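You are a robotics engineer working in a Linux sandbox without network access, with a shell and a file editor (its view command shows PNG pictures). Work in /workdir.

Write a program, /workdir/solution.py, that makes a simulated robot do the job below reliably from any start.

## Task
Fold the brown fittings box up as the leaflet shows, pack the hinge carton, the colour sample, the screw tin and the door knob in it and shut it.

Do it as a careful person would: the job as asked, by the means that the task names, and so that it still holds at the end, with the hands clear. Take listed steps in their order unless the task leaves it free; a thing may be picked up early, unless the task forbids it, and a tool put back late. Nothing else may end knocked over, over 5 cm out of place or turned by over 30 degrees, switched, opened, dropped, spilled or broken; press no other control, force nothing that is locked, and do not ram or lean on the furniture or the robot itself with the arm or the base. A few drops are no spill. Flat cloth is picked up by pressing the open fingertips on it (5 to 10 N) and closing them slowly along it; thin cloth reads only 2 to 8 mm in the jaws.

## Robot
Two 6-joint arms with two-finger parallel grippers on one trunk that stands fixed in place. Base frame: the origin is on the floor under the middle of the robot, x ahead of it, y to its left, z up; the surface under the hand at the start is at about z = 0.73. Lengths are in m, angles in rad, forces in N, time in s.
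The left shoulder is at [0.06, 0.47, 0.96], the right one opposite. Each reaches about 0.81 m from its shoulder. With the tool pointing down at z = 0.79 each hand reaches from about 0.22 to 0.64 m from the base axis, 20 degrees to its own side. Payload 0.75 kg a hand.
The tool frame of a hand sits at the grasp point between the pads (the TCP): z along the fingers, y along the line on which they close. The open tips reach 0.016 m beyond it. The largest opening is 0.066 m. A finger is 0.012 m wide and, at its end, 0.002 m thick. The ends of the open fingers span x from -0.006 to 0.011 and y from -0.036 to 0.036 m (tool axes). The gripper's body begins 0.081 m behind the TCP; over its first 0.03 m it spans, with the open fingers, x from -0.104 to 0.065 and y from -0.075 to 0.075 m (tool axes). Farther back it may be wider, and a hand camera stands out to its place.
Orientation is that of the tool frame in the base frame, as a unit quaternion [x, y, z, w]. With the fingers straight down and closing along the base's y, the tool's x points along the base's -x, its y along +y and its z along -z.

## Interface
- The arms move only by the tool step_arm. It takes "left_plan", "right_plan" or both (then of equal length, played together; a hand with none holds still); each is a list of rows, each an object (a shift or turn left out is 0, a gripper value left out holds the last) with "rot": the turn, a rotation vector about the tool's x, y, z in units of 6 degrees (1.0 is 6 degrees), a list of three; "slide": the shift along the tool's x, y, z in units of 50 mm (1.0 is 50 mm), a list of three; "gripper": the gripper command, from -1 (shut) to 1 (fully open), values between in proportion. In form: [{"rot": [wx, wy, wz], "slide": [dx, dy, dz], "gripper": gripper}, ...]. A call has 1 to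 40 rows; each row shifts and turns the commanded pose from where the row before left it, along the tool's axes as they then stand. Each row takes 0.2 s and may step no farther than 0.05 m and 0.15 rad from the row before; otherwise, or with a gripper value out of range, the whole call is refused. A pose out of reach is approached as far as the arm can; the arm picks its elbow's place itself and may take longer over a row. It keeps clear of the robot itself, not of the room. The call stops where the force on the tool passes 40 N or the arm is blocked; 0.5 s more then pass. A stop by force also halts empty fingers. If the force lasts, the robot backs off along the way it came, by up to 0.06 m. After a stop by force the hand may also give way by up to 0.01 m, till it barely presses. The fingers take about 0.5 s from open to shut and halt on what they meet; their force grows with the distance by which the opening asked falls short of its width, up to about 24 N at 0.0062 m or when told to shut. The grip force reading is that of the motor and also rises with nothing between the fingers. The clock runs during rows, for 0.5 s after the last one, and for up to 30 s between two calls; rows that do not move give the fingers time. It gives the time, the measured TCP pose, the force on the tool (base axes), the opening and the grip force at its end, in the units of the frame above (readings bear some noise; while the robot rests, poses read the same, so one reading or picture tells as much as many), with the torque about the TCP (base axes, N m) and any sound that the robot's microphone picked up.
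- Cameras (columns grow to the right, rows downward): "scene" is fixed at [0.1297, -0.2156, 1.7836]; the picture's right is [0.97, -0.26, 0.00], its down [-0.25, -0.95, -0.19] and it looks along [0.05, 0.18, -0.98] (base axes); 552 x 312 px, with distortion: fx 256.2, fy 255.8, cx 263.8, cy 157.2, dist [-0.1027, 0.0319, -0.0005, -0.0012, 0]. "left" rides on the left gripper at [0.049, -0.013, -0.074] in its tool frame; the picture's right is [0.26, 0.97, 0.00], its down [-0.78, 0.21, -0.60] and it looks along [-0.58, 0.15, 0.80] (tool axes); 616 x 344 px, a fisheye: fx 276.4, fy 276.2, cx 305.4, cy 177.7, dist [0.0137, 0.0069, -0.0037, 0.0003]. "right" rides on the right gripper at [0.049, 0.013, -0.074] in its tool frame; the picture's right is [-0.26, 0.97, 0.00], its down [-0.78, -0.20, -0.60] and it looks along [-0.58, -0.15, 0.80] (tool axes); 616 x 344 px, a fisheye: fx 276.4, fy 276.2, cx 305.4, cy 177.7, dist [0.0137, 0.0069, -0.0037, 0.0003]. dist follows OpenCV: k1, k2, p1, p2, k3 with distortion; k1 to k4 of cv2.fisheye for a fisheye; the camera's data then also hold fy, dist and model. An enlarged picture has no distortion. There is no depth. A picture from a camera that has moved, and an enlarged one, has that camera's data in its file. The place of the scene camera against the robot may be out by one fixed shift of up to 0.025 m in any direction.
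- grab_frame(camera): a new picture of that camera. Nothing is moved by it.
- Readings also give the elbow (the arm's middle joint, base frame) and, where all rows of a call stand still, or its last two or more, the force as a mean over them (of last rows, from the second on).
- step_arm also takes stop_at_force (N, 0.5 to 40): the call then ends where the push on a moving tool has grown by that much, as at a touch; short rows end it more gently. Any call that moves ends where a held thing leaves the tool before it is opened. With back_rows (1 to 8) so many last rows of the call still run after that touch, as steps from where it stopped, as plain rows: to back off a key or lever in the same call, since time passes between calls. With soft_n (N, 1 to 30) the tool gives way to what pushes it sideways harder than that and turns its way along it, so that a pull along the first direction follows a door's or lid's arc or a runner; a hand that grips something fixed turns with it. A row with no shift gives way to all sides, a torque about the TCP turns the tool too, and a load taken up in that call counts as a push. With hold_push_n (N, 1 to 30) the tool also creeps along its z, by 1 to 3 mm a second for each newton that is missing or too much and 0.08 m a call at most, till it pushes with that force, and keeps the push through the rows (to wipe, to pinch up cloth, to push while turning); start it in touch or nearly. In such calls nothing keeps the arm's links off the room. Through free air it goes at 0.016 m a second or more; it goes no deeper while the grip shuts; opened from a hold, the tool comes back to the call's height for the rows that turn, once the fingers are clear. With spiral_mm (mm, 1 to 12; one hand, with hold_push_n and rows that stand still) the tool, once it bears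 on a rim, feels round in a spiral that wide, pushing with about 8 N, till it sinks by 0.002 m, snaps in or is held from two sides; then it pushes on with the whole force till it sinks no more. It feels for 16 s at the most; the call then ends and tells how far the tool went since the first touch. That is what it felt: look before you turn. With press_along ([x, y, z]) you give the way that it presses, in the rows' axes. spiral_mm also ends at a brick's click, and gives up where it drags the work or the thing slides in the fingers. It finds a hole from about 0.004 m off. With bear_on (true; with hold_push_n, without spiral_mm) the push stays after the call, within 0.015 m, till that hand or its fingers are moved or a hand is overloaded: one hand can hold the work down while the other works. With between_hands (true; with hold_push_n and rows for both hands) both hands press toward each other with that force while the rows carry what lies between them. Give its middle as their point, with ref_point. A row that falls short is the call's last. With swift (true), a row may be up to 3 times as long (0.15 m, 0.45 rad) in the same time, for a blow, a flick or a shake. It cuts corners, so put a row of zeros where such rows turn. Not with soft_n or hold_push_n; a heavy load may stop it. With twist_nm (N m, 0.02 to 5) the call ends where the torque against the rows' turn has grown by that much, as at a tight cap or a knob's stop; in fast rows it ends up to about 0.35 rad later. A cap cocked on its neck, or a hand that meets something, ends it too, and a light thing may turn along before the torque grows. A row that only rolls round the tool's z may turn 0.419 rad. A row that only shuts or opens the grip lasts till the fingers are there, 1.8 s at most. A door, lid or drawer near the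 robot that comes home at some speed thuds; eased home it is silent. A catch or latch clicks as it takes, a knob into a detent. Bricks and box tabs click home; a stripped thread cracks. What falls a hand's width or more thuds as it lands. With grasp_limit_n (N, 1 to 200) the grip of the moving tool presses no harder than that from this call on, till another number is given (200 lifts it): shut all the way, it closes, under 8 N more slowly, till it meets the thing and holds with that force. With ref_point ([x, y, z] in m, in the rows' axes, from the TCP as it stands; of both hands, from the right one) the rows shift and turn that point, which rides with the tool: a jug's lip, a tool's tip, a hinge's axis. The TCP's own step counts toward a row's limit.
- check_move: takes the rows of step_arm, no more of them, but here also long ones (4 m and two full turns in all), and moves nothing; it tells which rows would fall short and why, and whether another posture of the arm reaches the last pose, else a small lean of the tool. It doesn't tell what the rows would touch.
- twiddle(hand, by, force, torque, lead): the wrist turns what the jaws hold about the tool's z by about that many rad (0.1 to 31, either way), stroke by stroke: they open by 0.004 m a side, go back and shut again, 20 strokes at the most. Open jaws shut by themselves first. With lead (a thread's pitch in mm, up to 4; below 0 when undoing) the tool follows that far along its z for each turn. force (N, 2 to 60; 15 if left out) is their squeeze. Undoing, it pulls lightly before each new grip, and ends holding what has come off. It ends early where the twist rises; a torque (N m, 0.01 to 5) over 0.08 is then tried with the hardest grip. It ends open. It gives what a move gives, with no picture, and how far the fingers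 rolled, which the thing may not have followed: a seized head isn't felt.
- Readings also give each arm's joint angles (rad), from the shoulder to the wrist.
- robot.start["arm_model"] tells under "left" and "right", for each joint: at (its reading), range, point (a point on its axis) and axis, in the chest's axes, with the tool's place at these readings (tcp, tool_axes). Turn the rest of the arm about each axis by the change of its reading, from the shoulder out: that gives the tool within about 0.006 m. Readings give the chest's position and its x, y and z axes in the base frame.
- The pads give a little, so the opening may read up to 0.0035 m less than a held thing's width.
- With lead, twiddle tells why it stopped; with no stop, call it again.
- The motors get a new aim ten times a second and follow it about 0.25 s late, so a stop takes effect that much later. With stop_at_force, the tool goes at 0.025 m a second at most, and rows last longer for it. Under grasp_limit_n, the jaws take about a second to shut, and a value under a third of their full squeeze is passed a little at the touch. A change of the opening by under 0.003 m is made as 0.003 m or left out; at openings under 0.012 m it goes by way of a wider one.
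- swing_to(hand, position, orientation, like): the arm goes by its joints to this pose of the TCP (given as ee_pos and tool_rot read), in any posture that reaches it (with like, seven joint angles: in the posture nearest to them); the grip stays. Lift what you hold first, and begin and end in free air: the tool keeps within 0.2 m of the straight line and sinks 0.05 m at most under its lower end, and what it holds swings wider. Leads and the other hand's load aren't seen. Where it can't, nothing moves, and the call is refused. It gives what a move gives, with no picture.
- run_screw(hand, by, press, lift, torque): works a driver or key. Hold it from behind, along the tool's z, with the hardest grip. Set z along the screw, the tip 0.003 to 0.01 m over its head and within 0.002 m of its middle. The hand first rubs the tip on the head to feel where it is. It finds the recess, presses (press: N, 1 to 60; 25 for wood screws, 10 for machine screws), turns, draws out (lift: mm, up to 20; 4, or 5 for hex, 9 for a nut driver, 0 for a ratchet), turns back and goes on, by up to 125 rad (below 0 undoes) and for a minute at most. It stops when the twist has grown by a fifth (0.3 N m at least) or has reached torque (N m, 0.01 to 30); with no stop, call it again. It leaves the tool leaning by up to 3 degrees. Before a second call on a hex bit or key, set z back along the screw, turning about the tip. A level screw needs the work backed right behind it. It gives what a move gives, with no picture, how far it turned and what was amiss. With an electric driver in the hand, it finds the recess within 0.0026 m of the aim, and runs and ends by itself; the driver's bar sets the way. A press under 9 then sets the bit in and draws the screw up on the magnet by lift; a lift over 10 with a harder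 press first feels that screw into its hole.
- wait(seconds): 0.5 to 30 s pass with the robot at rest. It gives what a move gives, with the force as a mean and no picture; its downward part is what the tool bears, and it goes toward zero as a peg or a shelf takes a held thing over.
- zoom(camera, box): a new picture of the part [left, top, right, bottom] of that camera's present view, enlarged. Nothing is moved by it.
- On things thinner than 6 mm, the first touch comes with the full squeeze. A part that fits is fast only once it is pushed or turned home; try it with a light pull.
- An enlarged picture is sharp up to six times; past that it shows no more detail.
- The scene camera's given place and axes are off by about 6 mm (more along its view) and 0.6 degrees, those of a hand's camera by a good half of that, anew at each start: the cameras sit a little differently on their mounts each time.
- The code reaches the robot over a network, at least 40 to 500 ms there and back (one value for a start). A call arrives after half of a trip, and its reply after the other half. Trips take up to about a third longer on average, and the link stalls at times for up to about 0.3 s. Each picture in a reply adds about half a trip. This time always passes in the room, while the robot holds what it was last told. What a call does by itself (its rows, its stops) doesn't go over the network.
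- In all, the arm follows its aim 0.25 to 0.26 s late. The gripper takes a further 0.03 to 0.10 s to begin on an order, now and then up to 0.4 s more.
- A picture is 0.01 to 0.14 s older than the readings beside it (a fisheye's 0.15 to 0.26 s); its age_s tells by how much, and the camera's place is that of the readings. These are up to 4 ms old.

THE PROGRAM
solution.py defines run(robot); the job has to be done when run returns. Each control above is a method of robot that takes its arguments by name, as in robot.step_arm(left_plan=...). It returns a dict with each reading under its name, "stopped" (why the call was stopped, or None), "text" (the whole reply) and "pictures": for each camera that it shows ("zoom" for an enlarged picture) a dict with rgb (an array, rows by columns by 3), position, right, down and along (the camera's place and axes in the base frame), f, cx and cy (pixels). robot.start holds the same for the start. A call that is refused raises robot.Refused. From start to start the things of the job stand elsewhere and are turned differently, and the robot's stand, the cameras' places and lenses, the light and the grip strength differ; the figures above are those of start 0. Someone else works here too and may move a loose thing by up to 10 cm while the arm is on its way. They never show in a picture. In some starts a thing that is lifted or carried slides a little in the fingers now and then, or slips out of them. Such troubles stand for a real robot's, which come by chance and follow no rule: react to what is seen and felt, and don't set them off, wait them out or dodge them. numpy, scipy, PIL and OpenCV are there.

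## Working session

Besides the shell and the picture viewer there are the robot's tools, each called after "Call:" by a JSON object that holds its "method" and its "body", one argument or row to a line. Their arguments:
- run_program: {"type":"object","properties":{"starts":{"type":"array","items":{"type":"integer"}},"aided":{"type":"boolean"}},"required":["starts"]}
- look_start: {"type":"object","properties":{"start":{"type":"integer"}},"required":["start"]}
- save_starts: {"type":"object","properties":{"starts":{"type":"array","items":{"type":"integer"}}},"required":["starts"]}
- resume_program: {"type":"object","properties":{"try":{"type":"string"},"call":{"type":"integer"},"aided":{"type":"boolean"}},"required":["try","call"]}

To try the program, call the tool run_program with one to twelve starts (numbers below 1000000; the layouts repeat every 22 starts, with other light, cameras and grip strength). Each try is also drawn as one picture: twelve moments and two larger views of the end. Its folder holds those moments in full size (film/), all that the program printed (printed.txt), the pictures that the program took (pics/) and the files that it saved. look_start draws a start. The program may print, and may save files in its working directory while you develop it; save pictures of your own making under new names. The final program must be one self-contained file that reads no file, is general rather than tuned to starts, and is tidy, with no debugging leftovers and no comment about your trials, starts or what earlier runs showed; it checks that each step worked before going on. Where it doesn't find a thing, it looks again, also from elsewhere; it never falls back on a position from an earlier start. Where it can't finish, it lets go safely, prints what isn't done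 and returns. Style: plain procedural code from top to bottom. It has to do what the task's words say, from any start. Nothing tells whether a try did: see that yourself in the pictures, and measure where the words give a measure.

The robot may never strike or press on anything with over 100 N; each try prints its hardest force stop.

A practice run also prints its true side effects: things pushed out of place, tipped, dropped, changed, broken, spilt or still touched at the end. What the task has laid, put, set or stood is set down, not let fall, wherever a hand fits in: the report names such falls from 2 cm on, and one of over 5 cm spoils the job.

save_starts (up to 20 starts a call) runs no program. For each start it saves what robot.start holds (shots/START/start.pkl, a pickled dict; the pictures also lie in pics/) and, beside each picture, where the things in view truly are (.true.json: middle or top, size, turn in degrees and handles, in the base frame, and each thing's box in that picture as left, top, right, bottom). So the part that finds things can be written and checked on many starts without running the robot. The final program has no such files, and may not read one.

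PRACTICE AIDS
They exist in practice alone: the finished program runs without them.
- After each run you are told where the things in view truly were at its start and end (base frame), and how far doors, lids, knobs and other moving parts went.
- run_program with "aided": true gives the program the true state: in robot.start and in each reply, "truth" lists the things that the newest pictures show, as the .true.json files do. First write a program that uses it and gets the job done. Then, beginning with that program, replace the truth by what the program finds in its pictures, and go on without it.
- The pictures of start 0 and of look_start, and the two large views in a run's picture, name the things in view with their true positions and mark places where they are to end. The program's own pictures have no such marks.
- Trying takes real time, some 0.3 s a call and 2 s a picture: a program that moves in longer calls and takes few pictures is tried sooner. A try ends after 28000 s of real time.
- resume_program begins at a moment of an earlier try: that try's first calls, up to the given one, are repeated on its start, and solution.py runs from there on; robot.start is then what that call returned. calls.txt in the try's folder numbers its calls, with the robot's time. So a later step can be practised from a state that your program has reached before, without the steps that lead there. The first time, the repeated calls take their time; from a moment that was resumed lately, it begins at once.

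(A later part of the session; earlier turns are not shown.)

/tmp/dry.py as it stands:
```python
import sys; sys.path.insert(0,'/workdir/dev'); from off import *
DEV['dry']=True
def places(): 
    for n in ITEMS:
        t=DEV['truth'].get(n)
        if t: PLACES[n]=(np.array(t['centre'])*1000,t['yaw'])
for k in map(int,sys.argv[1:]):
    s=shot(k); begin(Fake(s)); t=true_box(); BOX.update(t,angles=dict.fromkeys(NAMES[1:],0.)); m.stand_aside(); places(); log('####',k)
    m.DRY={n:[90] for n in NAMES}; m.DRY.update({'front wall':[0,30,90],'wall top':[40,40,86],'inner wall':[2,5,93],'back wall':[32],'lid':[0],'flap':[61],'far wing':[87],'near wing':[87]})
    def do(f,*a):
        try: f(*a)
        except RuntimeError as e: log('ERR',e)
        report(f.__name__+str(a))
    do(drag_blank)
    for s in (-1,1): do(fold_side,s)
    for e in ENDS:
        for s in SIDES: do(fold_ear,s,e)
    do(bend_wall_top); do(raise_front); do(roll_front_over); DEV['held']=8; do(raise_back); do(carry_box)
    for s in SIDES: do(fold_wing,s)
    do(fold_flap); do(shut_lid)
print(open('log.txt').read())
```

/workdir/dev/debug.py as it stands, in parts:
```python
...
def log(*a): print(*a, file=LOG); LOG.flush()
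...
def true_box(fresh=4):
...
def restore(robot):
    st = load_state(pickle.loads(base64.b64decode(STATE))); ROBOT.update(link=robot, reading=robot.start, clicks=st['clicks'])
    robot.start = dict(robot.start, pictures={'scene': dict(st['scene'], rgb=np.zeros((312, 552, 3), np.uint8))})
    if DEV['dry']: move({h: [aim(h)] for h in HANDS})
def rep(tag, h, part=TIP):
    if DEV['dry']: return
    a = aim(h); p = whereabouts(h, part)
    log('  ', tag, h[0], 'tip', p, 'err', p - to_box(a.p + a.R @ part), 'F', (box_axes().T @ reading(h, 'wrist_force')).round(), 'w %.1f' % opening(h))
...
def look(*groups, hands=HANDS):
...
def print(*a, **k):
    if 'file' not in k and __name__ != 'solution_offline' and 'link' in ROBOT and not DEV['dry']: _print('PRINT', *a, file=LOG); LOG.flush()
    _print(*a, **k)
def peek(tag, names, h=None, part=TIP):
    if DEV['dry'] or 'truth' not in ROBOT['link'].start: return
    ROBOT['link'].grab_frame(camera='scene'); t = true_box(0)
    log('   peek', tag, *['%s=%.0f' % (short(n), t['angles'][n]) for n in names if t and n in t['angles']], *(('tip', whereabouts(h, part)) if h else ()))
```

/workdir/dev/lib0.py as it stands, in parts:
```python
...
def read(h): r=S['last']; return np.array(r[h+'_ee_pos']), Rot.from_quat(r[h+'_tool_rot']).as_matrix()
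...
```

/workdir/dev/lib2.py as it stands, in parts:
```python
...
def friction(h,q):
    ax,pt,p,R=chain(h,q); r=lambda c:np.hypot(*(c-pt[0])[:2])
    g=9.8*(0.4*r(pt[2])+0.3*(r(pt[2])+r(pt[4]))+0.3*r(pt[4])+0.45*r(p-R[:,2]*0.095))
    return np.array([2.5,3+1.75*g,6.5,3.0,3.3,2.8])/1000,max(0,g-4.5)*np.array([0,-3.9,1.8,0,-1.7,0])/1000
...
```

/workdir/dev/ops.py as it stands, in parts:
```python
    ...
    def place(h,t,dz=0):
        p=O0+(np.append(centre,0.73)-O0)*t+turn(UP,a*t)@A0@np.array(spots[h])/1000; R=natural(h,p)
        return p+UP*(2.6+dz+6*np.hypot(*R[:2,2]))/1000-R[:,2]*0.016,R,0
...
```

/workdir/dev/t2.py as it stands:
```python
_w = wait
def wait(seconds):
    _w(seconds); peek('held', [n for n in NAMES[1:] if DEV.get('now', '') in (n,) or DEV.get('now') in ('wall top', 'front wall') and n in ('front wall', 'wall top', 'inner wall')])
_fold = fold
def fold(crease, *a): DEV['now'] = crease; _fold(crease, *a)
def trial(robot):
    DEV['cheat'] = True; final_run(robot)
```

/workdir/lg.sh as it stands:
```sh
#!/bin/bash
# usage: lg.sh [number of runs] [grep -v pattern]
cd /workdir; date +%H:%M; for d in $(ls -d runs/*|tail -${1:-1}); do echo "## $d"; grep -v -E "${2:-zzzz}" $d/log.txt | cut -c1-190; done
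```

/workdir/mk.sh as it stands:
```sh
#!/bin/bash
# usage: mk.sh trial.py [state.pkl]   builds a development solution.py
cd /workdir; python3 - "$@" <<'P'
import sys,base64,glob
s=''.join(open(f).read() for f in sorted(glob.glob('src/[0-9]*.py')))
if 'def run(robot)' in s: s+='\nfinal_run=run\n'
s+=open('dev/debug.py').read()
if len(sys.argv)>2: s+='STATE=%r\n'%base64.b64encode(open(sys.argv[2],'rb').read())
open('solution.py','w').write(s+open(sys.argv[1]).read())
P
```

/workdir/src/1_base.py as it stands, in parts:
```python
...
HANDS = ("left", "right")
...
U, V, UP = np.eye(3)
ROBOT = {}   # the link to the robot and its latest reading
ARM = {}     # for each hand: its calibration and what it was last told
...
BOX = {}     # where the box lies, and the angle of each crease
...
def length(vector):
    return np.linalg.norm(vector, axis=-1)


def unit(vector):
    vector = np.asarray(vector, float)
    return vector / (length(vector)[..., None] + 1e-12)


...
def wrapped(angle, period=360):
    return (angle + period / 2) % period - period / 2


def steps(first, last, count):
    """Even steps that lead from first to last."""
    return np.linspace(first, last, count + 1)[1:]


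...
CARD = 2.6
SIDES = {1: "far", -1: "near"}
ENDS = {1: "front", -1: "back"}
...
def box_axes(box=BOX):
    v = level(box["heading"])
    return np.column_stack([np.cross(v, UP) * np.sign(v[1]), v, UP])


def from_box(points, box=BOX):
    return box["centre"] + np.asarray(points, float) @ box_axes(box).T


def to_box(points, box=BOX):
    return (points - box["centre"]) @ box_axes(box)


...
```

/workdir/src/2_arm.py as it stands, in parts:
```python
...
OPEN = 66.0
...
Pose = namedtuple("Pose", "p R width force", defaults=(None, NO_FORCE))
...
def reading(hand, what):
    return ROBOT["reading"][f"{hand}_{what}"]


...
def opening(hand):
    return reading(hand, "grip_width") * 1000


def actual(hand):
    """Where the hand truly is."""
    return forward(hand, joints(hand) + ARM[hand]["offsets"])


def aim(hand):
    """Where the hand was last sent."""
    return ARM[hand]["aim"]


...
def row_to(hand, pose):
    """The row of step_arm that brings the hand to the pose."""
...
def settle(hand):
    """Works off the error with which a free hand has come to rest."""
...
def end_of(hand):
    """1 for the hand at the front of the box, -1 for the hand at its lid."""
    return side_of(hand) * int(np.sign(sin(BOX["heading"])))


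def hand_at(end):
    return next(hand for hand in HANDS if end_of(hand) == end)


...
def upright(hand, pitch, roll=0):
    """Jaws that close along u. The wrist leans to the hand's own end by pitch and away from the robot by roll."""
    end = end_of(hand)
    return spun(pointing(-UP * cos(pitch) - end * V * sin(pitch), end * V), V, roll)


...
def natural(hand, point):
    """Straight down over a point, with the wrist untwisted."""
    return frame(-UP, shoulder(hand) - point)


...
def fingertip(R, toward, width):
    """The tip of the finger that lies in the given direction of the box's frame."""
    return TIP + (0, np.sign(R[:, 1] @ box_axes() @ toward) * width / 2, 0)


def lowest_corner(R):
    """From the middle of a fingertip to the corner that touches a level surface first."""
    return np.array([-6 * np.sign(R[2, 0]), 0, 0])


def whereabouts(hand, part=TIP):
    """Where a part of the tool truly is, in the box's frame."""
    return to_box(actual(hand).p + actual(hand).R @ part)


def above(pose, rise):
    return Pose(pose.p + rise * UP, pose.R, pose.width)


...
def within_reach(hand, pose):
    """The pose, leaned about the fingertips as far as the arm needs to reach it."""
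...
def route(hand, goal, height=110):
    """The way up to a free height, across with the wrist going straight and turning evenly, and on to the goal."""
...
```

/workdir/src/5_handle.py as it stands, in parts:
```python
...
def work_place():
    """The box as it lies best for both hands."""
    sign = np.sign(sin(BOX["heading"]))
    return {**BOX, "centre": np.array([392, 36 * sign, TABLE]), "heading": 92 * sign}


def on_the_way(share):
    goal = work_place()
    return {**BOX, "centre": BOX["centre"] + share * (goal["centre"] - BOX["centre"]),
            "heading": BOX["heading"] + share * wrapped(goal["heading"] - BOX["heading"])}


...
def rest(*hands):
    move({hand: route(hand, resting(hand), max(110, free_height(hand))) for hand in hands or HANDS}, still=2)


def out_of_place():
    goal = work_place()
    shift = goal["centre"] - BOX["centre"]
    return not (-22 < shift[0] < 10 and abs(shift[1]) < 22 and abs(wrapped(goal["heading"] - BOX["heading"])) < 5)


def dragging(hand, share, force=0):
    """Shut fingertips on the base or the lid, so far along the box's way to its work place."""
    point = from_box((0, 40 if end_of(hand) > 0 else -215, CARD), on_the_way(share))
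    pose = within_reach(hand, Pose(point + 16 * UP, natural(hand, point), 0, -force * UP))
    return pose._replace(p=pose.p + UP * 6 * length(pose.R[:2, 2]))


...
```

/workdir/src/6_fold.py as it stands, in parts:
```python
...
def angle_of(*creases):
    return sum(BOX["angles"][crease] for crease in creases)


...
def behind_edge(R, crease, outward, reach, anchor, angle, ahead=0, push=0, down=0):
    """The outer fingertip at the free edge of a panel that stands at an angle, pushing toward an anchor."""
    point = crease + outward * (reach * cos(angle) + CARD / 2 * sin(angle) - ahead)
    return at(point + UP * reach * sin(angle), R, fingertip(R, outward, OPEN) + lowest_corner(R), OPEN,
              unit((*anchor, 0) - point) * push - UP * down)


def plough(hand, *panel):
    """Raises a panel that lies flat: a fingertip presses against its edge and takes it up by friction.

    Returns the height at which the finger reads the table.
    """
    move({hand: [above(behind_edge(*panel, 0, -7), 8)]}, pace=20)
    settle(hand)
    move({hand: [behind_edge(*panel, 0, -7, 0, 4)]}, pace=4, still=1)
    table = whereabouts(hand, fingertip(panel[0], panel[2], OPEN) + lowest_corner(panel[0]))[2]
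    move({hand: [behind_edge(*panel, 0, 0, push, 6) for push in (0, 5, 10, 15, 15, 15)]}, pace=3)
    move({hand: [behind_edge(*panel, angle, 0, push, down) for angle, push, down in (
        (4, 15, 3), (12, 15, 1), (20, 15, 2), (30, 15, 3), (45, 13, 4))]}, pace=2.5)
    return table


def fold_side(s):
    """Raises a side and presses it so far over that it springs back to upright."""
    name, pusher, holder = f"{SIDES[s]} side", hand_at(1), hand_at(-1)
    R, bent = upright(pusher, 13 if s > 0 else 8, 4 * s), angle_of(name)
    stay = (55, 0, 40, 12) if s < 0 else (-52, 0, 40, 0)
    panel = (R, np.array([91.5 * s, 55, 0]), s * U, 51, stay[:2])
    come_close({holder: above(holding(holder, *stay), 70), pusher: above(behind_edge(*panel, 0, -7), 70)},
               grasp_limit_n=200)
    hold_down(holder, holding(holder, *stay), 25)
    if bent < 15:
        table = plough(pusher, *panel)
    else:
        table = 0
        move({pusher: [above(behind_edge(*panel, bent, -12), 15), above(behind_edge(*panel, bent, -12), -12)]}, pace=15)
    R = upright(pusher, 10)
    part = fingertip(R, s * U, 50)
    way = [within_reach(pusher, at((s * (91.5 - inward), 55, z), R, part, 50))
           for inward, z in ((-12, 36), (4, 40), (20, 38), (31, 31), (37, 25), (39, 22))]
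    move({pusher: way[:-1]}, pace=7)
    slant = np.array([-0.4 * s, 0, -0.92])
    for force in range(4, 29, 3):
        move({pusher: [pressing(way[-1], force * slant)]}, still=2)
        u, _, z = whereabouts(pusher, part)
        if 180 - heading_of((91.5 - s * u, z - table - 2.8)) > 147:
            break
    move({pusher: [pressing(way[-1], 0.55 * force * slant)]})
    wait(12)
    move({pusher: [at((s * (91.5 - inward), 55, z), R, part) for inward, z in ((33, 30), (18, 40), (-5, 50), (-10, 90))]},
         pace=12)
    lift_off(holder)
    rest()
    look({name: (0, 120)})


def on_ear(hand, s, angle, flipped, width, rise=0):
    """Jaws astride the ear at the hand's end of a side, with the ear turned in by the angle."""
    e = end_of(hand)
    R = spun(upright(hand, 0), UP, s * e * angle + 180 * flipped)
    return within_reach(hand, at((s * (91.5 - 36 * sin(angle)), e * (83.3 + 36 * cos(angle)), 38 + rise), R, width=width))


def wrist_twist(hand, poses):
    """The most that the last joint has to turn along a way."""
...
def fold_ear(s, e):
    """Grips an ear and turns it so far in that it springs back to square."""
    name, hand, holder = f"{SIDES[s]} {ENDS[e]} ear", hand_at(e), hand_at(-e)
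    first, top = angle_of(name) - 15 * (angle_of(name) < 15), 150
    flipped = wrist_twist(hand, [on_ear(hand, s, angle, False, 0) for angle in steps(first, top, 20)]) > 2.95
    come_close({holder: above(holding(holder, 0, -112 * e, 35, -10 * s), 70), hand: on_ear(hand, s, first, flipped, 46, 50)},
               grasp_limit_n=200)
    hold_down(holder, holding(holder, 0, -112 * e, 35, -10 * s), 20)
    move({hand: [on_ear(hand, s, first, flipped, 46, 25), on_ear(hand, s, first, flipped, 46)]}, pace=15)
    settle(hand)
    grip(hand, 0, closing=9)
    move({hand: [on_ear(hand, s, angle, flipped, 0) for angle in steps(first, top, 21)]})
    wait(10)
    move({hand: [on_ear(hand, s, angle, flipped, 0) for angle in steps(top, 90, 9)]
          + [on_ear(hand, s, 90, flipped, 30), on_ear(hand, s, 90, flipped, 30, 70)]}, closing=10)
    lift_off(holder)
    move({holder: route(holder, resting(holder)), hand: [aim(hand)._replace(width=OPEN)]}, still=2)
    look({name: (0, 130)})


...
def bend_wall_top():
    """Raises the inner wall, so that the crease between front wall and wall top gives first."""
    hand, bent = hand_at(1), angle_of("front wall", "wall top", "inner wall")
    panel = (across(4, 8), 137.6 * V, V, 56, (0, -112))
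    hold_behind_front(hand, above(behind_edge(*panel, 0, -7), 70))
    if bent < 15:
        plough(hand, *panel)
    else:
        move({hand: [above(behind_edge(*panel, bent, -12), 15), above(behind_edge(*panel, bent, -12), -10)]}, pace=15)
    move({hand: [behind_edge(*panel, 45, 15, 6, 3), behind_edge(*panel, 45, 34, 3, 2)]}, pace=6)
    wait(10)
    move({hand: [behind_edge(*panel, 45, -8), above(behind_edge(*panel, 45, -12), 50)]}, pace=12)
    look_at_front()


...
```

```bash
cd /workdir && ./lg.sh 3 "^(left|right|scene)|no sighting" | cut -c1-150 | head -230
```

```text
02:44
## runs/060_start12
   spot screw tin scene [413. 237.] err [ 3. -2.] 0
   spot door knob scene [565. 247.] err [ 1. -4.] 0
   spot hinge carton scene [ 582. -528.] err [-5. -2.] -1
   spot colour sample scene [ 405. -475.] err [-6.  1.] 1
>> park_screwtin call 32 t62
   spot screw tin left [411. 236.] err [ 1. -3.] 0
   spot screw tin left [411. 235.] err [ 1. -4.] 0
   spot screw tin left [586. 319.] err [ 1. -5.] 0
>> drag_blank call 50 t98
#54 t104 look box 428 -103 57.9 err -0.7 -2.0 -1.1 
#64 t121 look box 447 25 78.0 err -0.4 -2.8 -1.0 
>> drag_blank call 64 t121
#68 t127 look box 448 25 77.9 err 1.1 -3.0 -1.1 
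#78 t142 look box 437 29 80.1 err 0.0 -3.3 -0.9 
>> drag_blank call 78 t142
#82 t149 look box 438 28 80.0 err 1.0 -3.6 -1.0 
#92 t163 look box 431 32 81.9 err 0.0 -3.0 -0.1 
>> drag_blank call 92 t163
#96 t170 look box 432 32 81.8 err 1.2 -3.2 -0.2 
#106 t184 look box 424 35 83.4 err -0.2 -3.5 -0.6 
>> drag_blank call 106 t184
#110 t190 look box 425 35 83.3 err 1.2 -3.3 -0.7 
#119 t204 look box 419 36 84.6 err -0.3 -3.1 -0.4 
PRINT the box cannot be brought within reach of both hands; looking again
#125 t211 look box 419 36 84.7 err -0.2 -3.2 -0.3 
>> drag_blank call 125 t211
#129 t217 look box 420 36 84.6 err 1.4 -3.2 -0.4 
#138 t231 look box 414 37 85.9 err 0.2 -3.5 -0.1 
>> drag_blank call 138 t231
#142 t237 look box 415 38 85.9 err 1.4 -3.0 -0.1 
#151 t251 look box 408 39 87.4 err -0.4 -3.1 -0.6 
>> fold_side_-1 call 151 t251
#155 t256 look box 409 40 87.4 err 0.6 -2.2 -0.6 
   peek held ns=19
#172 t298 look box 412 38 86.7 err -0.1 -3.3 -0.3 ns=20(19.3)
>> drag_blank call 172 t298
#176 t305 look box 413 38 86.6 err 1.4 -3.0 -0.4 
#185 t318 look box 404 38 88.2 err 0.4 -2.6 -0.8 
>> fold_side_-1 call 185 t318
#189 t324 look box 405 39 88.2 err 1.2 -1.9 -0.8 
   peek held ns=147
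#204 t361 look box 406 40 88.2 err -0.3 -2.8 -0.8 nfe=0(-13.0) ns=89(87.5) nbe=0(-13.0)
>> fold_side_1 call 204 t361
#208 t366 look box 407 41 88.1 err 1.3 -2.5 -0.9 
   peek held fs=26
#226 t410 look box 406 44 88.7 err -0.3 -2.1 -0.3 fs=23(26.3)
>> fold_side_1 call 226 t410
#230 t415 look box 408 45 88.7 err 1.5 -0.8 -0.3 
   peek held fs=151
#247 t454 look box 407 45 88.8 err 0.1 -2.7 -0.2 fbe=0(-25.1) ffe=0(-25.1) fs=91(90.3)
>> fold_ear_1_1 call 247 t454
#251 t460 look box 407 44 88.8 err -0.0 -3.7 -0.2 
   peek held ffe=150
#265 t500 look box 407 48 89.3 err 0.8 -2.3 -0.7 ffe=92(89.3)
>> fold_ear_-1_1 call 265 t500
#269 t506 look box 406 47 89.4 err -0.3 -2.7 -0.6 
   peek held nfe=150
#283 t546 look box 408 49 89.4 err 0.2 -2.4 -0.6 nfe=91(89.6)
>> fold_ear_1_-1 call 283 t546
#287 t554 look box 410 48 89.3 err 1.7 -3.1 -0.7 
   peek held fbe=150
#304 t597 look box 406 46 88.7 err 0.7 -4.6 -0.3 fbe=94(88.4)
>> fold_ear_-1_-1 call 304 t597
PRINT the right arm cannot reach where it has to go; looking again
#310 t608 look box 404 47 88.7 err -0.5 -4.2 -0.3 nbe=0(-13.0)
>> fold_ear_-1_-1 call 310 t608
PRINT the right arm cannot reach where it has to go; looking again
PRINT Not done: the right arm cannot reach where it has to go.
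ANDS}, closing=7, still=2)
    ~~~~^^^^^^^^^^^^^^^^^^^^^^^^^^^^^^^^^^^^^^^^^^^^^^^^^^^^^^^^^^^^^^^^^^^^^^^^^^^^^^^^^^^^^^^^^^^^^^^^^^^^^^^^^^^^
  File "solution.py", line 1839, in move
    if not DEV['dry']: return _move(ways, pace, turning, closing, still, **options)
                              ~~~~~^^^^^^^^^^^^^^^^^^^^^^^^^^^^^^^^^^^^^^^^^^^^^^^^
  File "solution.py", line 322, in move
    plans = {f"{hand}_plan": [row_to(hand, poses[min(i, len(poses) - 1)])
                              ~~~~~~^^^^^^^^^^^^^^^^^^^^^^^^^^^^^^^^^^^^^
  File "solution.py", line 290, in row_to
    last, wanted = ARM[hand]["command"], motor_command(hand, pose)
                                         ~~~~~~~~~~~~~^^^^^^^^^^^^
  File "solution.py", line 272, in motor_command
    raise RuntimeError(f"the {hand} arm cannot reach where it has to go")
RuntimeError: the right arm cannot reach where it has to go

END t608 calls 310 cpu 23
## runs/060_start14
   spot screw tin scene [639. 297.] err [-5.  0.] 0
   spot door knob scene [436. 338.] err [-5. -2.] 0
   spot hinge carton scene [ 399. -343.] err [-1.  4.] 2
   spot colour sample scene [ 406. -489.] err [-2.  2.] 0
>> park_hingecarton call 32 t66
   spot hinge carton right [ 399. -343.] err [-1.  4.] -1
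   spot hinge carton right [ 399. -343.] err [-1.  4.] -1
   spot hinge carton right [ 512. -462.] err [-2.  4.] -1
>> drag_blank call 52 t107
#56 t112 look box 470 -36 278.2 err -1.8 3.6 0.2 
#65 t129 look box 409 -40 -87.9 err -1.6 3.0 0.1 
>> fold_side_-1 call 65 t129
#69 t135 look box 409 -40 -87.8 err -1.5 3.0 0.2 
   peek held ns=146
#88 t183 look box 414 -37 -86.5 err -1.6 3.5 0.5 nfe=0(-13.0) ns=89(87.3) nbe=0(-13.0)
>> drag_blank call 88 t183
#92 t190 look box 414 -36 -86.4 err -1.5 3.7 0.6 
#101 t205 look box 404 -38 -88.5 err -2.1 2.5 0.5 
>> fold_side_1 call 101 t205
#105 t211 look box 405 -36 -88.5 err -1.5 4.3 0.5 
   peek held fs=13
#123 t257 look box 401 -38 -89.4 err -2.2 3.5 0.6 fs=14(13.4)
>> fold_side_1 call 123 t257
#127 t264 look box 401 -38 -89.4 err -2.1 3.9 0.6 
   peek held fs=151
#151 t319 look box 400 -39 -89.6 err -2.4 3.2 0.4 ffe=0(-25.3) fs=120(90.3) fbe=0(-25.3)
>> fold_ear_1_1 call 151 t319
#155 t324 look box 400 -38 -89.7 err -1.9 3.6 0.3 
   peek held ffe=151
#171 t369 look box 401 -39 -89.2 err -2.3 3.4 -0.2 ffe=92(90.2)
>> fold_ear_-1_1 call 171 t369
#175 t377 look box 401 -38 -89.2 err -1.9 3.5 -0.2 
   peek held nfe=149
#189 t418 look box 401 -39 -89.1 err -3.4 3.7 -0.1 nfe=87(89.0)
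>> fold_ear_1_-1 call 189 t418
#193 t427 look box 402 -40 -89.3 err -1.6 3.4 -0.3 
   peek held fbe=149
#210 t473 look box 403 -38 -89.0 err -1.3 4.2 0.0 fbe=93(89.1)
>> fold_ear_-1_-1 call 210 t473
PRINT the left arm cannot reach where it has to go; looking again
#216 t484 look box 402 -39 -88.9 err -2.0 2.8 0.1 nbe=0(-12.9)
>> fold_ear_-1_-1 call 216 t484
PRINT the left arm cannot reach where it has to go; looking again
PRINT Not done: the left arm cannot reach where it has to go.
HANDS}, closing=7, still=2)
    ~~~~^^^^^^^^^^^^^^^^^^^^^^^^^^^^^^^^^^^^^^^^^^^^^^^^^^^^^^^^^^^^^^^^^^^^^^^^^^^^^^^^^^^^^^^^^^^^^^^^^^^^^^^^^^^^
  File "solution.py", line 1839, in move
    if not DEV['dry']: return _move(ways, pace, turning, closing, still, **options)
                              ~~~~~^^^^^^^^^^^^^^^^^^^^^^^^^^^^^^^^^^^^^^^^^^^^^^^^
  File "solution.py", line 322, in move
    plans = {f"{hand}_plan": [row_to(hand, poses[min(i, len(poses) - 1)])
                              ~~~~~~^^^^^^^^^^^^^^^^^^^^^^^^^^^^^^^^^^^^^
  File "solution.py", line 290, in row_to
    last, wanted = ARM[hand]["command"], motor_command(hand, pose)
                                         ~~~~~~~~~~~~~^^^^^^^^^^^^
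  File "solution.py", line 272, in motor_command
    raise RuntimeError(f"the {hand} arm cannot reach where it has to go")
RuntimeError: the left arm cannot reach where it has to go

END t484 calls 216 cpu 17
## runs/060_start2
   spot screw tin scene [660. 392.] err [10. -6.] 0
   spot door knob scene [389. 426.] err [ 2. -7.] 0
   spot hinge carton scene [ 452. -392.] err [-6. -5.] 1
   spot colour sample scene [ 328. -340.] err [-6. -2.] -2
>> park_coloursample call 32 t57
   spot colour sample right [ 329. -342.] err [-5. -4.] -2
   spot colour sample right [ 328. -342.] err [-6. -4.] 1
   spot colour sample right [ 312. -369.] err [-6. -4.] -2
>> drag_blank call 52 t90
#56 t95 look box 396 147 68.3 err -0.2 -5.7 -0.7 
#66 t111 look box 406 52 79.2 err -1.4 -6.1 -0.8 
>> drag_blank call 66 t111
#70 t117 look box 405 52 79.1 err -2.0 -5.9 -0.9 
#79 t130 look box 411 48 84.0 err -1.6 -6.1 -1.0 
>> drag_blank call 79 t130
#83 t135 look box 411 48 84.0 err -2.0 -5.7 -1.0 
#92 t148 look box 408 47 85.2 err -1.1 -5.9 -0.8 
>> drag_blank call 92 t148
#96 t153 look box 408 48 85.2 err -1.3 -5.5 -0.8 
#105 t165 look box 406 45 86.1 err -0.8 -6.5 -0.9 
>> drag_blank call 105 t165
#109 t170 look box 406 46 86.1 err -1.1 -5.8 -0.9 
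#118 t183 look box 405 46 86.5 err -0.8 -6.1 -0.5 
PRINT the box cannot be brought within reach of both hands; looking again
#124 t189 look box 405 46 86.5 err -0.8 -6.4 -0.5 
>> drag_blank call 124 t189
#128 t195 look box 405 46 86.5 err -1.1 -6.0 -0.5 
#137 t207 look box 403 46 87.0 err -1.7 -6.4 -1.0 
>> drag_blank call 137 t207
#141 t212 look box 403 46 87.0 err -1.7 -6.3 -1.0 
#150 t225 look box 402 45 87.4 err -0.9 -6.1 -0.6 
>> fold_side_-1 call 150 t225
#154 t230 look box 402 46 87.4 err -1.3 -4.6 -0.6 
   peek held ns=0
#173 t272 look box 407 44 86.4 err -1.3 -6.4 -0.6 ns=0(0.2)
>> drag_blank call 173 t272
#177 t278 look box 406 44 86.4 err -1.8 -5.6 -0.6 
#186 t291 look box 406 45 86.7 err -0.9 -6.2 -0.3 
>> drag_blank call 186 t291
#190 t296 look box 406 46 86.8 err -1.2 -5.3 -0.2 
#199 t309 look box 401 43 88.6 err -0.7 -6.1 -0.4 
>> fold_side_-1 call 199 t309
#203 t313 look box 400 45 88.5 err -1.7 -4.2 -0.5 
   peek held ns=1
#222 t356 look box 405 44 87.4 err -0.9 -6.5 -0.6 ns=0(1.3)
>> fold_side_-1 call 222 t356
#226 t361 look box 404 45 87.3 err -1.7 -5.0 -0.7 
   peek held ns=146
#248 t406 look box 408 43 86.6 err -0.8 -6.1 -0.4 nbe=0(-12.1) nfe=0(-12.1) ns=88(86.8)
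>> drag_blank call 248 t406
#252 t412 look box 408 43 86.7 err -1.4 -5.7 -0.3 
#261 t425 look box 403 42 88.2 err -0.5 -5.8 -0.8 
>> fold_side_1 call 261 t425
#265 t430 look box 402 41 88.2 err -1.0 -6.6 -0.8 
   peek held fs=24
#284 t472 look box 401 44 88.8 err -1.1 -5.4 -1.2 fs=22(23.6)
>> fold_side_1 call 284 t472
#288 t477 look box 401 43 88.8 err -1.1 -5.8 -1.2 
   peek held fs=147
#305 t514 look box 400 44 89.1 err -0.9 -5.6 -0.9 fbe=0(-15.7) ffe=0(-15.7) fs=88(87.6)
>> fold_ear_1_1 call 305 t514
#309 t519 look box 401 44 89.1 err -0.5 -5.9 -0.9 
   peek held ffe=150
#325 t560 look box 399 45 89.2 err -2.2 -5.2 -0.8 ffe=88(89.5)
>> fold_ear_-1_1 call 325 t560
#329 t566 look box 400 45 89.3 err -1.4 -4.7 -0.7 
   peek held nfe=149
#346 t606 look box 398 44 89.3 err -1.6 -5.8 -0.7 nfe=88(88.7)
>> fold_ear_1_-1 call 346 t606
#350 t614 look box 399 45 89.3 err -1.1 -4.9 -0.7 
   peek held fbe=153
#366 t655 look box 400 45 89.6 err -1.4 -5.1 -0.4 fbe=94(91.1)
>> fold_ear_-1_-1 call 366 t655
PRINT the right arm cannot reach where it has to go; looking again
#372 t665 look box 400 45 89.6 err -0.6 -5.5 -0.4 nbe=0(-12.1)
>> fold_ear_-1_-1 call 372 t665
PRINT the right arm cannot reach where it has to go; looking again
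PRINT Not done: the right arm cannot reach where it has to go.
ANDS}, closing=7, still=2)
    ~~~~^^^^^^^^^^^^^^^^^^^^^^^^^^^^^^^^^^^^^^^^^^^^^^^^^^^^^^^^^^^^^^^^^^^^^^^^^^^^^^^^^^^^^^^^^^^^^^^^^^^^^^^^^^^^
  File "solution.py", line 1839, in move
    if not DEV['dry']: return _move(ways, pace, turning, closing, still, **options)
```

```bash
cd /workdir && python3 - <<'P'
s=open('src/2_arm.py').read()
s=s.replace('''        plans = {f"{hand}_plan": [row_to(hand, poses[min(i, len(poses) - 1)])
                                  for i in range(done, min(count, done + 40))] for hand, poses in rows.items()}
        reply = ROBOT["reading"] = ROBOT["link"].step_arm(**plans, **options)
''','''        before = {hand: dict(ARM[hand]) for hand in HANDS}
        try:
            plans = {f"{hand}_plan": [row_to(hand, poses[min(i, len(poses) - 1)])
                                      for i in range(done, min(count, done + 40))] for hand, poses in rows.items()}
            reply = ROBOT["reading"] = ROBOT["link"].step_arm(**plans, **options)
        except (RuntimeError, ROBOT["link"].Refused) as refusal:
            ARM.update(before)
            raise RuntimeError(refusal) from None
''')
open('src/2_arm.py','w').write(s)

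s=open('src/5_handle.py').read()
s=s.replace("return not (-22 < shift[0] < 10 and","return not (-20 < shift[0] < 12 and")
a=s.index("def dragging("); 
s=s[:a]+'''def dragging(hand, share, down=0, pull=0):
    """Shut fingertips on the base or the lid, so far along the box's way to its work place."""
    point, ahead = (from_box((0, 40 if end_of(hand) > 0 else -215, CARD), on_the_way(share + t)) for t in (0, 0.01))
    pose = within_reach(hand, Pose(point + 16 * UP, natural(hand, point), 0, pull * unit(ahead - point) - down * UP))
    return pose._replace(p=pose.p + UP * 6 * length(pose.R[:2, 2]))


def drag_blank():
    """Slides the box to its work place under the fingertips of both hands."""
    move({hand: route(hand, above(dragging(hand, 0), 70)) for hand in HANDS}, still=2, grasp_limit_n=200)
    before = BOX["centre"]
    look()
    if length(BOX["centre"] - before) > 20:
        return
    move({hand: [above(dragging(hand, 0), 10)] for hand in HANDS})
    move({hand: [dragging(hand, 0), dragging(hand, 0, 12)] for hand in HANDS}, pace=4, still=1)
    way = {hand: length(dragging(hand, 1).p - dragging(hand, 0).p) for hand in HANDS}
    shares = steps(0, 1, int(max(way.values()) / 7) + 3)
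    move({hand: [dragging(hand, share, 12, min(8, way[hand])) for share in shares] for hand in HANDS}, still=2)
    move({hand: [actual(hand)._replace(force=-2 * UP)] for hand in HANDS}, still=1)
    move({hand: [above(aim(hand), 12)] for hand in HANDS}, pace=6)
    BOX.update(work_place())
    rest()
    look()


'''
open('src/5_handle.py','w').write(s)

s=open('src/6_fold.py').read()
s=s.replace('''    first, top = angle_of(name) - 15 * (angle_of(name) < 15), 150
    flipped = wrist_twist(hand, [on_ear(hand, s, angle, False, 0) for angle in steps(first, top, 20)]) > 2.95
''','''    first, top = max(-20, angle_of(name)), 150
    flipped = min((0, 1), key=lambda flip: 0.3 * flip + wrist_twist(
        hand, [on_ear(hand, s, angle, flip, 0) for angle in np.linspace(first, top, 20)]))
''')
s=s.replace("look({name: (0, 120)})\n\n\ndef on_ear",'look({name: (0, 110)}, *({f"{SIDES[s]} {end} ear": (-34, 4)} for end in ENDS.values()))\n\n\ndef on_ear')
s=s.replace("look({name: (0, 130)})","look({name: (-30, 120)})")
s=s.replace('''    if bent < 15:
        table = plough(pusher, *panel)
    else:
        table = 0
        move({pusher: [above(behind_edge(*panel, bent, -12), 15), above(behind_edge(*panel, bent, -12), -12)]}, pace=15)
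''','''    table = get_under(pusher, panel, bent)
''')
s=s.replace('''    if bent < 15:
        plough(hand, *panel)
    else:
        move({hand: [above(behind_edge(*panel, bent, -12), 15), above(behind_edge(*panel, bent, -12), -10)]}, pace=15)
''','''    get_under(hand, panel, bent)
''')
a=s.index("def plough("); b=s.index("def fold_side(")
s=s[:a]+'''def get_under(hand, panel, bent):
    """Puts a fingertip under the edge of a panel, and tells at what height it reads the table.

    If the panel still lies flat, the fingertip first presses against its edge and takes it up by friction.
    """
    move({hand: [above(behind_edge(*panel, 0, -7), 8)]}, pace=20)
    settle(hand)
    move({hand: [behind_edge(*panel, 0, -7, 0, 4)]}, pace=4, still=1)
    table = whereabouts(hand, fingertip(panel[0], panel[2], OPEN) + lowest_corner(panel[0]))[2]
    if bent < 12:
        move({hand: [behind_edge(*panel, 0, 0, push, 6) for push in (0, 5, 10, 15, 15, 15)]}, pace=3)
        move({hand: [behind_edge(*panel, angle, 0, push, down) for angle, push, down in (
            (4, 15, 3), (12, 15, 1), (20, 15, 2), (30, 15, 3), (45, 13, 4))]}, pace=2.5, still=5)
        move({hand: [behind_edge(*panel, 45, -8), behind_edge(*panel, 25, -14)]}, pace=10)
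        bent = 15
    move({hand: [above(behind_edge(*panel, 0, -7), 3), above(behind_edge(*panel, bent), -3 * bent ** 0.5)]}, pace=10)
    return table


'''+s[b:]
open('src/6_fold.py','w').write(s)
P
cat > dev/t3.py <<'E'
_mv = move; TR = {}
def move(ways, *a, **k):
    if TR.get('on') and len(ways) == 1 and len(list(ways.values())[0]) in (5, 6):
        h = list(ways)[0]
        for p in ways[h]:
            _mv({h: [p]}, *a, **{**k, 'still': 0}); t = TR['panel']; part = fingertip(t[0], t[2], opening(h)) + lowest_corner(t[0])
            peek('F%s' % (box_axes().T @ p.force).round(), [TR['name']], h, part); b = true_box(0); log('        box', to_box(b['centre'])[:2], round(wrapped(b['heading'] - BOX['heading']), 1), 'F', (box_axes().T @ reading(h, 'wrist_force')).round())
    else: _mv(ways, *a, **k)
_gu = get_under
def get_under(hand, panel, bent):
    TR.update(on=bent < 12, panel=panel, name='near side' if panel[2][0] < 0 else 'far side'); t = _gu(hand, panel, bent); TR['on'] = False; log('   table %.1f' % t); peek('under', [TR['name']]); return t
def trial(robot):
    restore(robot); DEV['cheat'] = True; fold_side(-1); fold_side(1)
    for h in HANDS: rep('', h)
E
./mk.sh dev/t3.py runs/060_start2/state_150.pkl; sed -n 148,153p runs/060_start2/calls.txt | cut -c1-150
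```

```text
148 225.0 s zoom
149 225.3 s grab_frame
150 225.6 s grab_frame
151 229.5 s step_arm
152 229.7 s zoom
153 230.0 s grab_frame
```

Call:
{"method": "resume_program", "body": {
  "try": "060_start2",
  "call": 150,
  "aided": true
}}

```text
start 2: the program ran to its end; ended at 349 s after 91 calls; force stops 0; side effects: none; picture: runs/061_start2/film.png
truly, at the start (base frame, m): brown fittings box middle [0.396, 0.153, 0.731], turned 159.0 degrees; hinge carton middle [0.458, -0.387, 0.741], turned 179.0 degrees; brown fittings box inside top [0.396, 0.151, 0.733], turned 159.0 degrees; colour sample middle [0.334, -0.338, 0.739], turned 41.0 degrees; screw tin middle [0.65, 0.398, 0.74], turned -29.0 degrees; door knob middle [0.387, 0.433, 0.741], turned -147.0 degrees; brown fittings box lid middle [0.318, -0.052, 0.731], turned to 0.0 degrees (shut 90.0, open 0.0); brown fittings box right lid wing middle [0.217, -0.017, 0.731], turned to 0.0 degrees (shut 90.0, open 0.0); brown fittings box lid flap middle [0.281, -0.147, 0.731], turned to 0.0 degrees (shut 90.0, open 0.0); brown fittings box back wall middle [0.356, 0.048, 0.731], turned to -0.0 degrees (shut 90.0, open 0.0); brown fittings box left lid wing middle [0.416, -0.093, 0.731], turned to 0.0 degrees (shut 90.0, open 0.0); brown fittings box right back ear middle [0.247, 0.091, 0.731], turned to 0.0 degrees (shut 90.0, open 0.0); brown fittings box left back ear middle [0.466, 0.007, 0.731], turned to 0.0 degrees (shut 90.0, open 0.0); brown fittings box front wall middle [0.437, 0.258, 0.731], turned to -0.0 degrees (shut 90.0, open 0.0); brown fittings box wall top middle [0.447, 0.285, 0.731], turned to -0.0 degrees (shut 90.0, open 0.0); brown fittings box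 right front ear middle [0.328, 0.3, 0.731], turned to -0.0 degrees (shut 90.0, open 0.0)
truly, at the end (base frame, m): brown fittings box middle [0.405, 0.053, 0.732], turned 179.0 degrees; hinge carton middle [0.458, -0.387, 0.741], turned 179.0 degrees; brown fittings box inside top [0.405, 0.051, 0.733], turned 179.0 degrees; colour sample middle [0.318, -0.365, 0.739], turned 29.0 degrees; screw tin middle [0.65, 0.398, 0.74], turned -29.0 degrees; door knob middle [0.387, 0.433, 0.741], turned -147.0 degrees; brown fittings box lid middle [0.4, -0.166, 0.731], turned to -0.0 degrees (shut 90.0, open 0.0); brown fittings box inner wall middle [0.408, 0.223, 0.732], turned to -0.0 degrees (shut 90.0, open 0.0); brown fittings box right lid wing middle [0.293, -0.167, 0.732], turned to 0.0 degrees (shut 90.0, open 0.0); brown fittings box lid flap middle [0.398, -0.269, 0.732], turned to 0.0 degrees (shut 90.0, open 0.0); brown fittings box wall top middle [0.408, 0.194, 0.732], turned to -0.0 degrees (shut 90.0, open 0.0); brown fittings box right back ear middle [0.305, -0.056, 0.757], turned to -8.9 degrees (shut 90.0, open 0.0); brown fittings box front wall middle [0.407, 0.165, 0.732], turned to 0.0 degrees (shut 90.0, open 0.0); brown fittings box right front ear middle [0.309, 0.167, 0.757], turned to -8.9 degrees (shut 90.0, open 0.0); brown fittings box back wall middle [0.402, -0.059, 0.732], turned to -0.0 degrees (shut 90.0, open 0.0); brown fittings box left lid wing middle [0.507, -0.172, 0.732], turned to 0.1 degrees (shut 90.0, open 0.0)
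truly, parts that move: brown fittings box lid turns from 90 (shut) to 0 (open) degrees: 0 at the start, 0 to 0 on the way, -0 at the end; brown fittings box right lid wing turns from 90 (shut) to 0 (open) degrees: 0 at the start, 0 to 0.1 on the way, 0 at the end; brown fittings box lid flap turns from 90 (shut) to 0 (open) degrees: 0 at the start, 0 to 0 on the way, 0 at the end; brown fittings box back wall turns from 90 (shut) to 0 (open) degrees: -0 at the start, -0 to -0 on the way, -0 at the end; brown fittings box left lid wing turns from 90 (shut) to 0 (open) degrees: 0 at the start, 0 to 0.1 on the way, 0.1 at the end; brown fittings box right back ear turns from 90 (shut) to 0 (open) degrees: 0 at the start, -22 to 0 on the way, -8.9 at the end; brown fittings box left back ear turns from 90 (shut) to 0 (open) degrees: 0 at the start, -23.1 to 0 on the way, -10.1 at the end; brown fittings box front wall turns from 90 (shut) to 0 (open) degrees: -0 at the start, -0 to 0.1 on the way, 0 at the end
```

```bash
cd /workdir && ./lg.sh 1 | sed -e ':a;N;$!ba;s/\n        box/ box/g' | cut -c1-150
```

```text
02:50
## runs/061_start2
>> fold_side_-1 call 150 t226
#154 t229 look box 401 47 87.3 err -1.6 -4.1 -0.7 
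   peek F[ 0.  0. -6.] ns=0 tip [-149.9   55.8    0.2] box [3.3 6.2] 0.7 F [-9.  7. 17.]
   peek F[ 5. -1. -6.] ns=0 tip [-150.6   56.5   -0.4] box [2.3 6.2] 0.7 F [-13.   8.  14.]
   peek F[10. -3. -6.] ns=0 tip [-139.6   56.5    1. ] box [4.4 5.3] 0.7 F [-7.  1. -0.]
   peek F[14. -4. -6.] ns=0 tip [-139.1   56.5    0.7] box [4.4 5.3] 0.7 F [-13.   7.   1.]
   peek F[14. -4. -6.] ns=1 tip [-138.8   56.7    0.7] box [4.4 5.3] 0.7 F [-14.   6.   0.]
   peek F[14. -4. -6.] ns=1 tip [-139.    57.1    0.7] box [4.4 5.3] 0.7 F [-14.   6.   1.]
   peek F[14. -4. -3.] ns=1 tip [-138.    56.1    1.9] box [5.4 4.3] 0.7 F [-8. -1. -6.]
   peek F[14. -4. -1.] ns=11 tip [-136.5   55.5    9.7] box [6.4 4.4] -0.3 F [-11.   3.  -7.]
   peek F[14. -4. -2.] ns=18 tip [-134.2   55.4   15.5] box [6.5 3.4] -0.3 F [-11.   2.  -7.]
   peek F[14. -4. -3.] ns=30 tip [-130.8   55.7   24.4] box [6.5 3.4] -0.3 F [-11.   3.  -5.]
   peek F[12. -4. -4.] ns=46 tip [-121.    54.7   37.5] box [6.5 3.4] -0.3 F [-8.  1. -3.]
   table 0.6
   peek under ns=18
#195 t285 look box 407 44 86.4 err -1.7 -5.9 -0.6 nbe=-9(-8.9) nfe=-8(-9.0) ns=87(85.8)
>> fold_side_1 call 195 t285
#199 t290 look box 407 44 86.4 err -1.8 -5.8 -0.6 
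   peek F[ 0.  0. -6.] fs=0 tip [144.9  59.4   0.4] box [1.3 6.9] 0.6 F [13. -8.  1.]
   peek F[-5. -1. -6.] fs=0 tip [143.1  59.5   0.1] box [1.3 6.9] 0.6 F [13. -3.  2.]
   peek F[-10.  -3.  -6.] fs=0 tip [142.2  58.3   1.4] box [1.3 6.9] 0.6 F [3. 6. 2.]
   peek F[-14.  -4.  -6.] fs=0 tip [141.6  58.7   1. ] box [1.3 6.9] 0.6 F [6. 9. 5.]
   peek F[-14.  -4.  -6.] fs=0 tip [142.2  59.3   1.7] box [1.3 6.9] 0.6 F [6. 9. 5.]
   peek F[-14.  -4.  -6.] fs=0 tip [141.8  59.3   0.5] box [1.3 6.9] 0.6 F [6. 9. 5.]
   peek F[-14.  -4.  -3.] fs=0 tip [140.1  60.1   0.3] box [0.3 6.9] 0.6 F [23. -1. -3.]
   peek F[-14.  -4.  -1.] fs=7 tip [139.3  60.1   5.8] box [-0.7  6.8] 0.6 F [16.  3. -4.]
   peek F[-14.  -4.  -2.] fs=14 tip [137.7  60.6  12.7] box [-0.7  7.8] 1.6 F [23. -2. -5.]
   peek F[-14.  -4.  -3.] fs=24 tip [134.3  61.4  21. ] box [-1.7  7.7] 1.6 F [22. -1. -2.]
   peek F[-12.  -4.  -4.] fs=38 tip [127.8  60.4  32. ] box [-1.7  7.7] 1.6 F [18. -1. -1.]
   table 1.1
   peek under fs=14
#241 t348 look box 404 47 88.0 err -1.3 -5.9 -1.0 fbe=-10(-10.1) ffe=-10(-10.1) fs=86(85.7)
    l tip [-10.7 233.1 149.9] err [-1.2  0.5 -0.1] F [ 5. -2. -1.] w 65.7
    r tip [ -26.1 -236.2  146.5] err [-3.   1.  -3.5] F [ 4.  4. -3.] w 65.9
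END t348 calls 241 cpu 3
```

```bash
cd /workdir && python3 - <<'P'
s=open('src/6_fold.py').read()
a=s.index("def get_under("); b=s.index("def fold_side(")
s=s[:a]+'''def get_under(hand, panel, *creases):
    """Puts a fingertip under the edge of a panel, and tells at what height it reads the table.

    If the panel still lies flat, the fingertip first presses against its edge and takes it up by friction.
    """
    for _ in range(4):
        move({hand: [above(behind_edge(*panel, 0, -7), 8)]}, pace=15)
        settle(hand)
        move({hand: [behind_edge(*panel, 0, -7, 0, 4)]}, pace=4, still=1)
        table = whereabouts(hand, fingertip(panel[0], panel[2], OPEN) + lowest_corner(panel[0]))[2]
        bent = angle_of(*creases)
        if bent > 11:
            move({hand: [above(behind_edge(*panel, 0, -7), 3), above(behind_edge(*panel, bent), -3 * bent ** 0.5)]},
                 pace=10)
            return table
        move({hand: [behind_edge(*panel, 0, 0, push, down) for push, down in (
            (0, 7), (5, 9), (10, 10), (15, 10), (15, 10), (15, 10), (15, 7), (15, 5))]}, pace=3, still=1)
        move({hand: [behind_edge(*panel, angle, 0, push, down) for angle, push, down in (
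            (4, 15, 3), (12, 15, 1), (20, 15, 2), (30, 15, 3), (48, 13, 4))]}, pace=2, still=5)
        move({hand: [behind_edge(*panel, 48, -8), behind_edge(*panel, 25, -16)]}, pace=10, still=2)
        look(*({crease: (0, 50)} for crease in creases[:1]))
    raise RuntimeError(f"the {creases[0]} does not come up")


'''+s[b:]
s=s.replace('''    R, bent = upright(pusher, 13 if s > 0 else 8, 4 * s), angle_of(name)
''','''    R = upright(pusher, 13 if s > 0 else 8, 4 * s)
''').replace("get_under(pusher, panel, bent)","get_under(pusher, panel, name)").replace("> 147:","> 149:")
s=s.replace('''    hand, bent = hand_at(1), angle_of("front wall", "wall top", "inner wall")
    panel =''','''    hand, panel = hand_at(1),''').replace("get_under(hand, panel, bent)",'get_under(hand, panel, "wall top", "inner wall", "front wall")')
s=s.replace("look(*({crease: (0, 50)} for crease in creases[:1]))","look({creases[0]: (0, 50)})")
open('src/6_fold.py','w').write(s)
P
cat > lg.sh <<'E'
#!/bin/bash
# usage: lg.sh [number of runs] [grep -v pattern]   one line per step
cd /workdir; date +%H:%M; for d in $(ls -d runs/*|tail -${1:-1}); do echo "## $d"; grep -v -E "${2:-zzzz}" $d/log.txt | python3 -c "
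import sys,re
out=[];box=''
for l in sys.stdin:
    l=l.strip()
    m=re.match(r'#(\d+) t\d+ \w+ box (\S+ \S+ \S+) (err (\S+) (\S+) (\S+))? ?(.*)',l)
    if m:
        e=[float(x) for x in m.groups()[3:6]] if m[3] else [0,0,0]
        if 'ref' not in globals(): ref=e
        bad=' BOXERR%s'%e if max(abs(e[0]-ref[0]),abs(e[1]-ref[1]))>3.5 or abs(e[2]-ref[2])>1.5 else ''
        l=('| '+m[7] if m[7] else '')+bad
        if out and re.match('>> (drag|carry)',out[-1]): l+=' @'+m[2]
    l=re.sub(r'spot (\w+ \w+) (\w)\w+ \[.*?\] err \[ *(\S+) +(\S+)\] (\S+)',r'(\2 \3 \4 \5)',l).replace('.)',')').replace('. ',' ').replace('peek held','held').replace(' call ',' ')
    if l.startswith(('>>','END','Trace','File')) or not out: out.append(l)
    elif l: out[-1]+=' '+l
print('\n'.join(x[:${3:-330}] for x in out))"; done
E
./mk.sh dev/t2.py; python3 /tmp/dry.py 9 2>&1| grep -v "{}" | tail
```

```text
#### 9
== g(-1,) {'hands': 16, 'rlim1': 9} rows 194
== g(1,) {'llim1': 17} rows 191
== g(1, -1) {'rlim1': 17} rows 135
   jump left [ 0.1 -0.1 -0.  -0.3 -0.1  0.4]
   jump left [ 0.1 -0.  -0.1 -0.3  0.   0.4]
== g() {'hands': 10, 'rq4': 18} rows 257
== g(1,) {'rlim5': 13} rows 229
```

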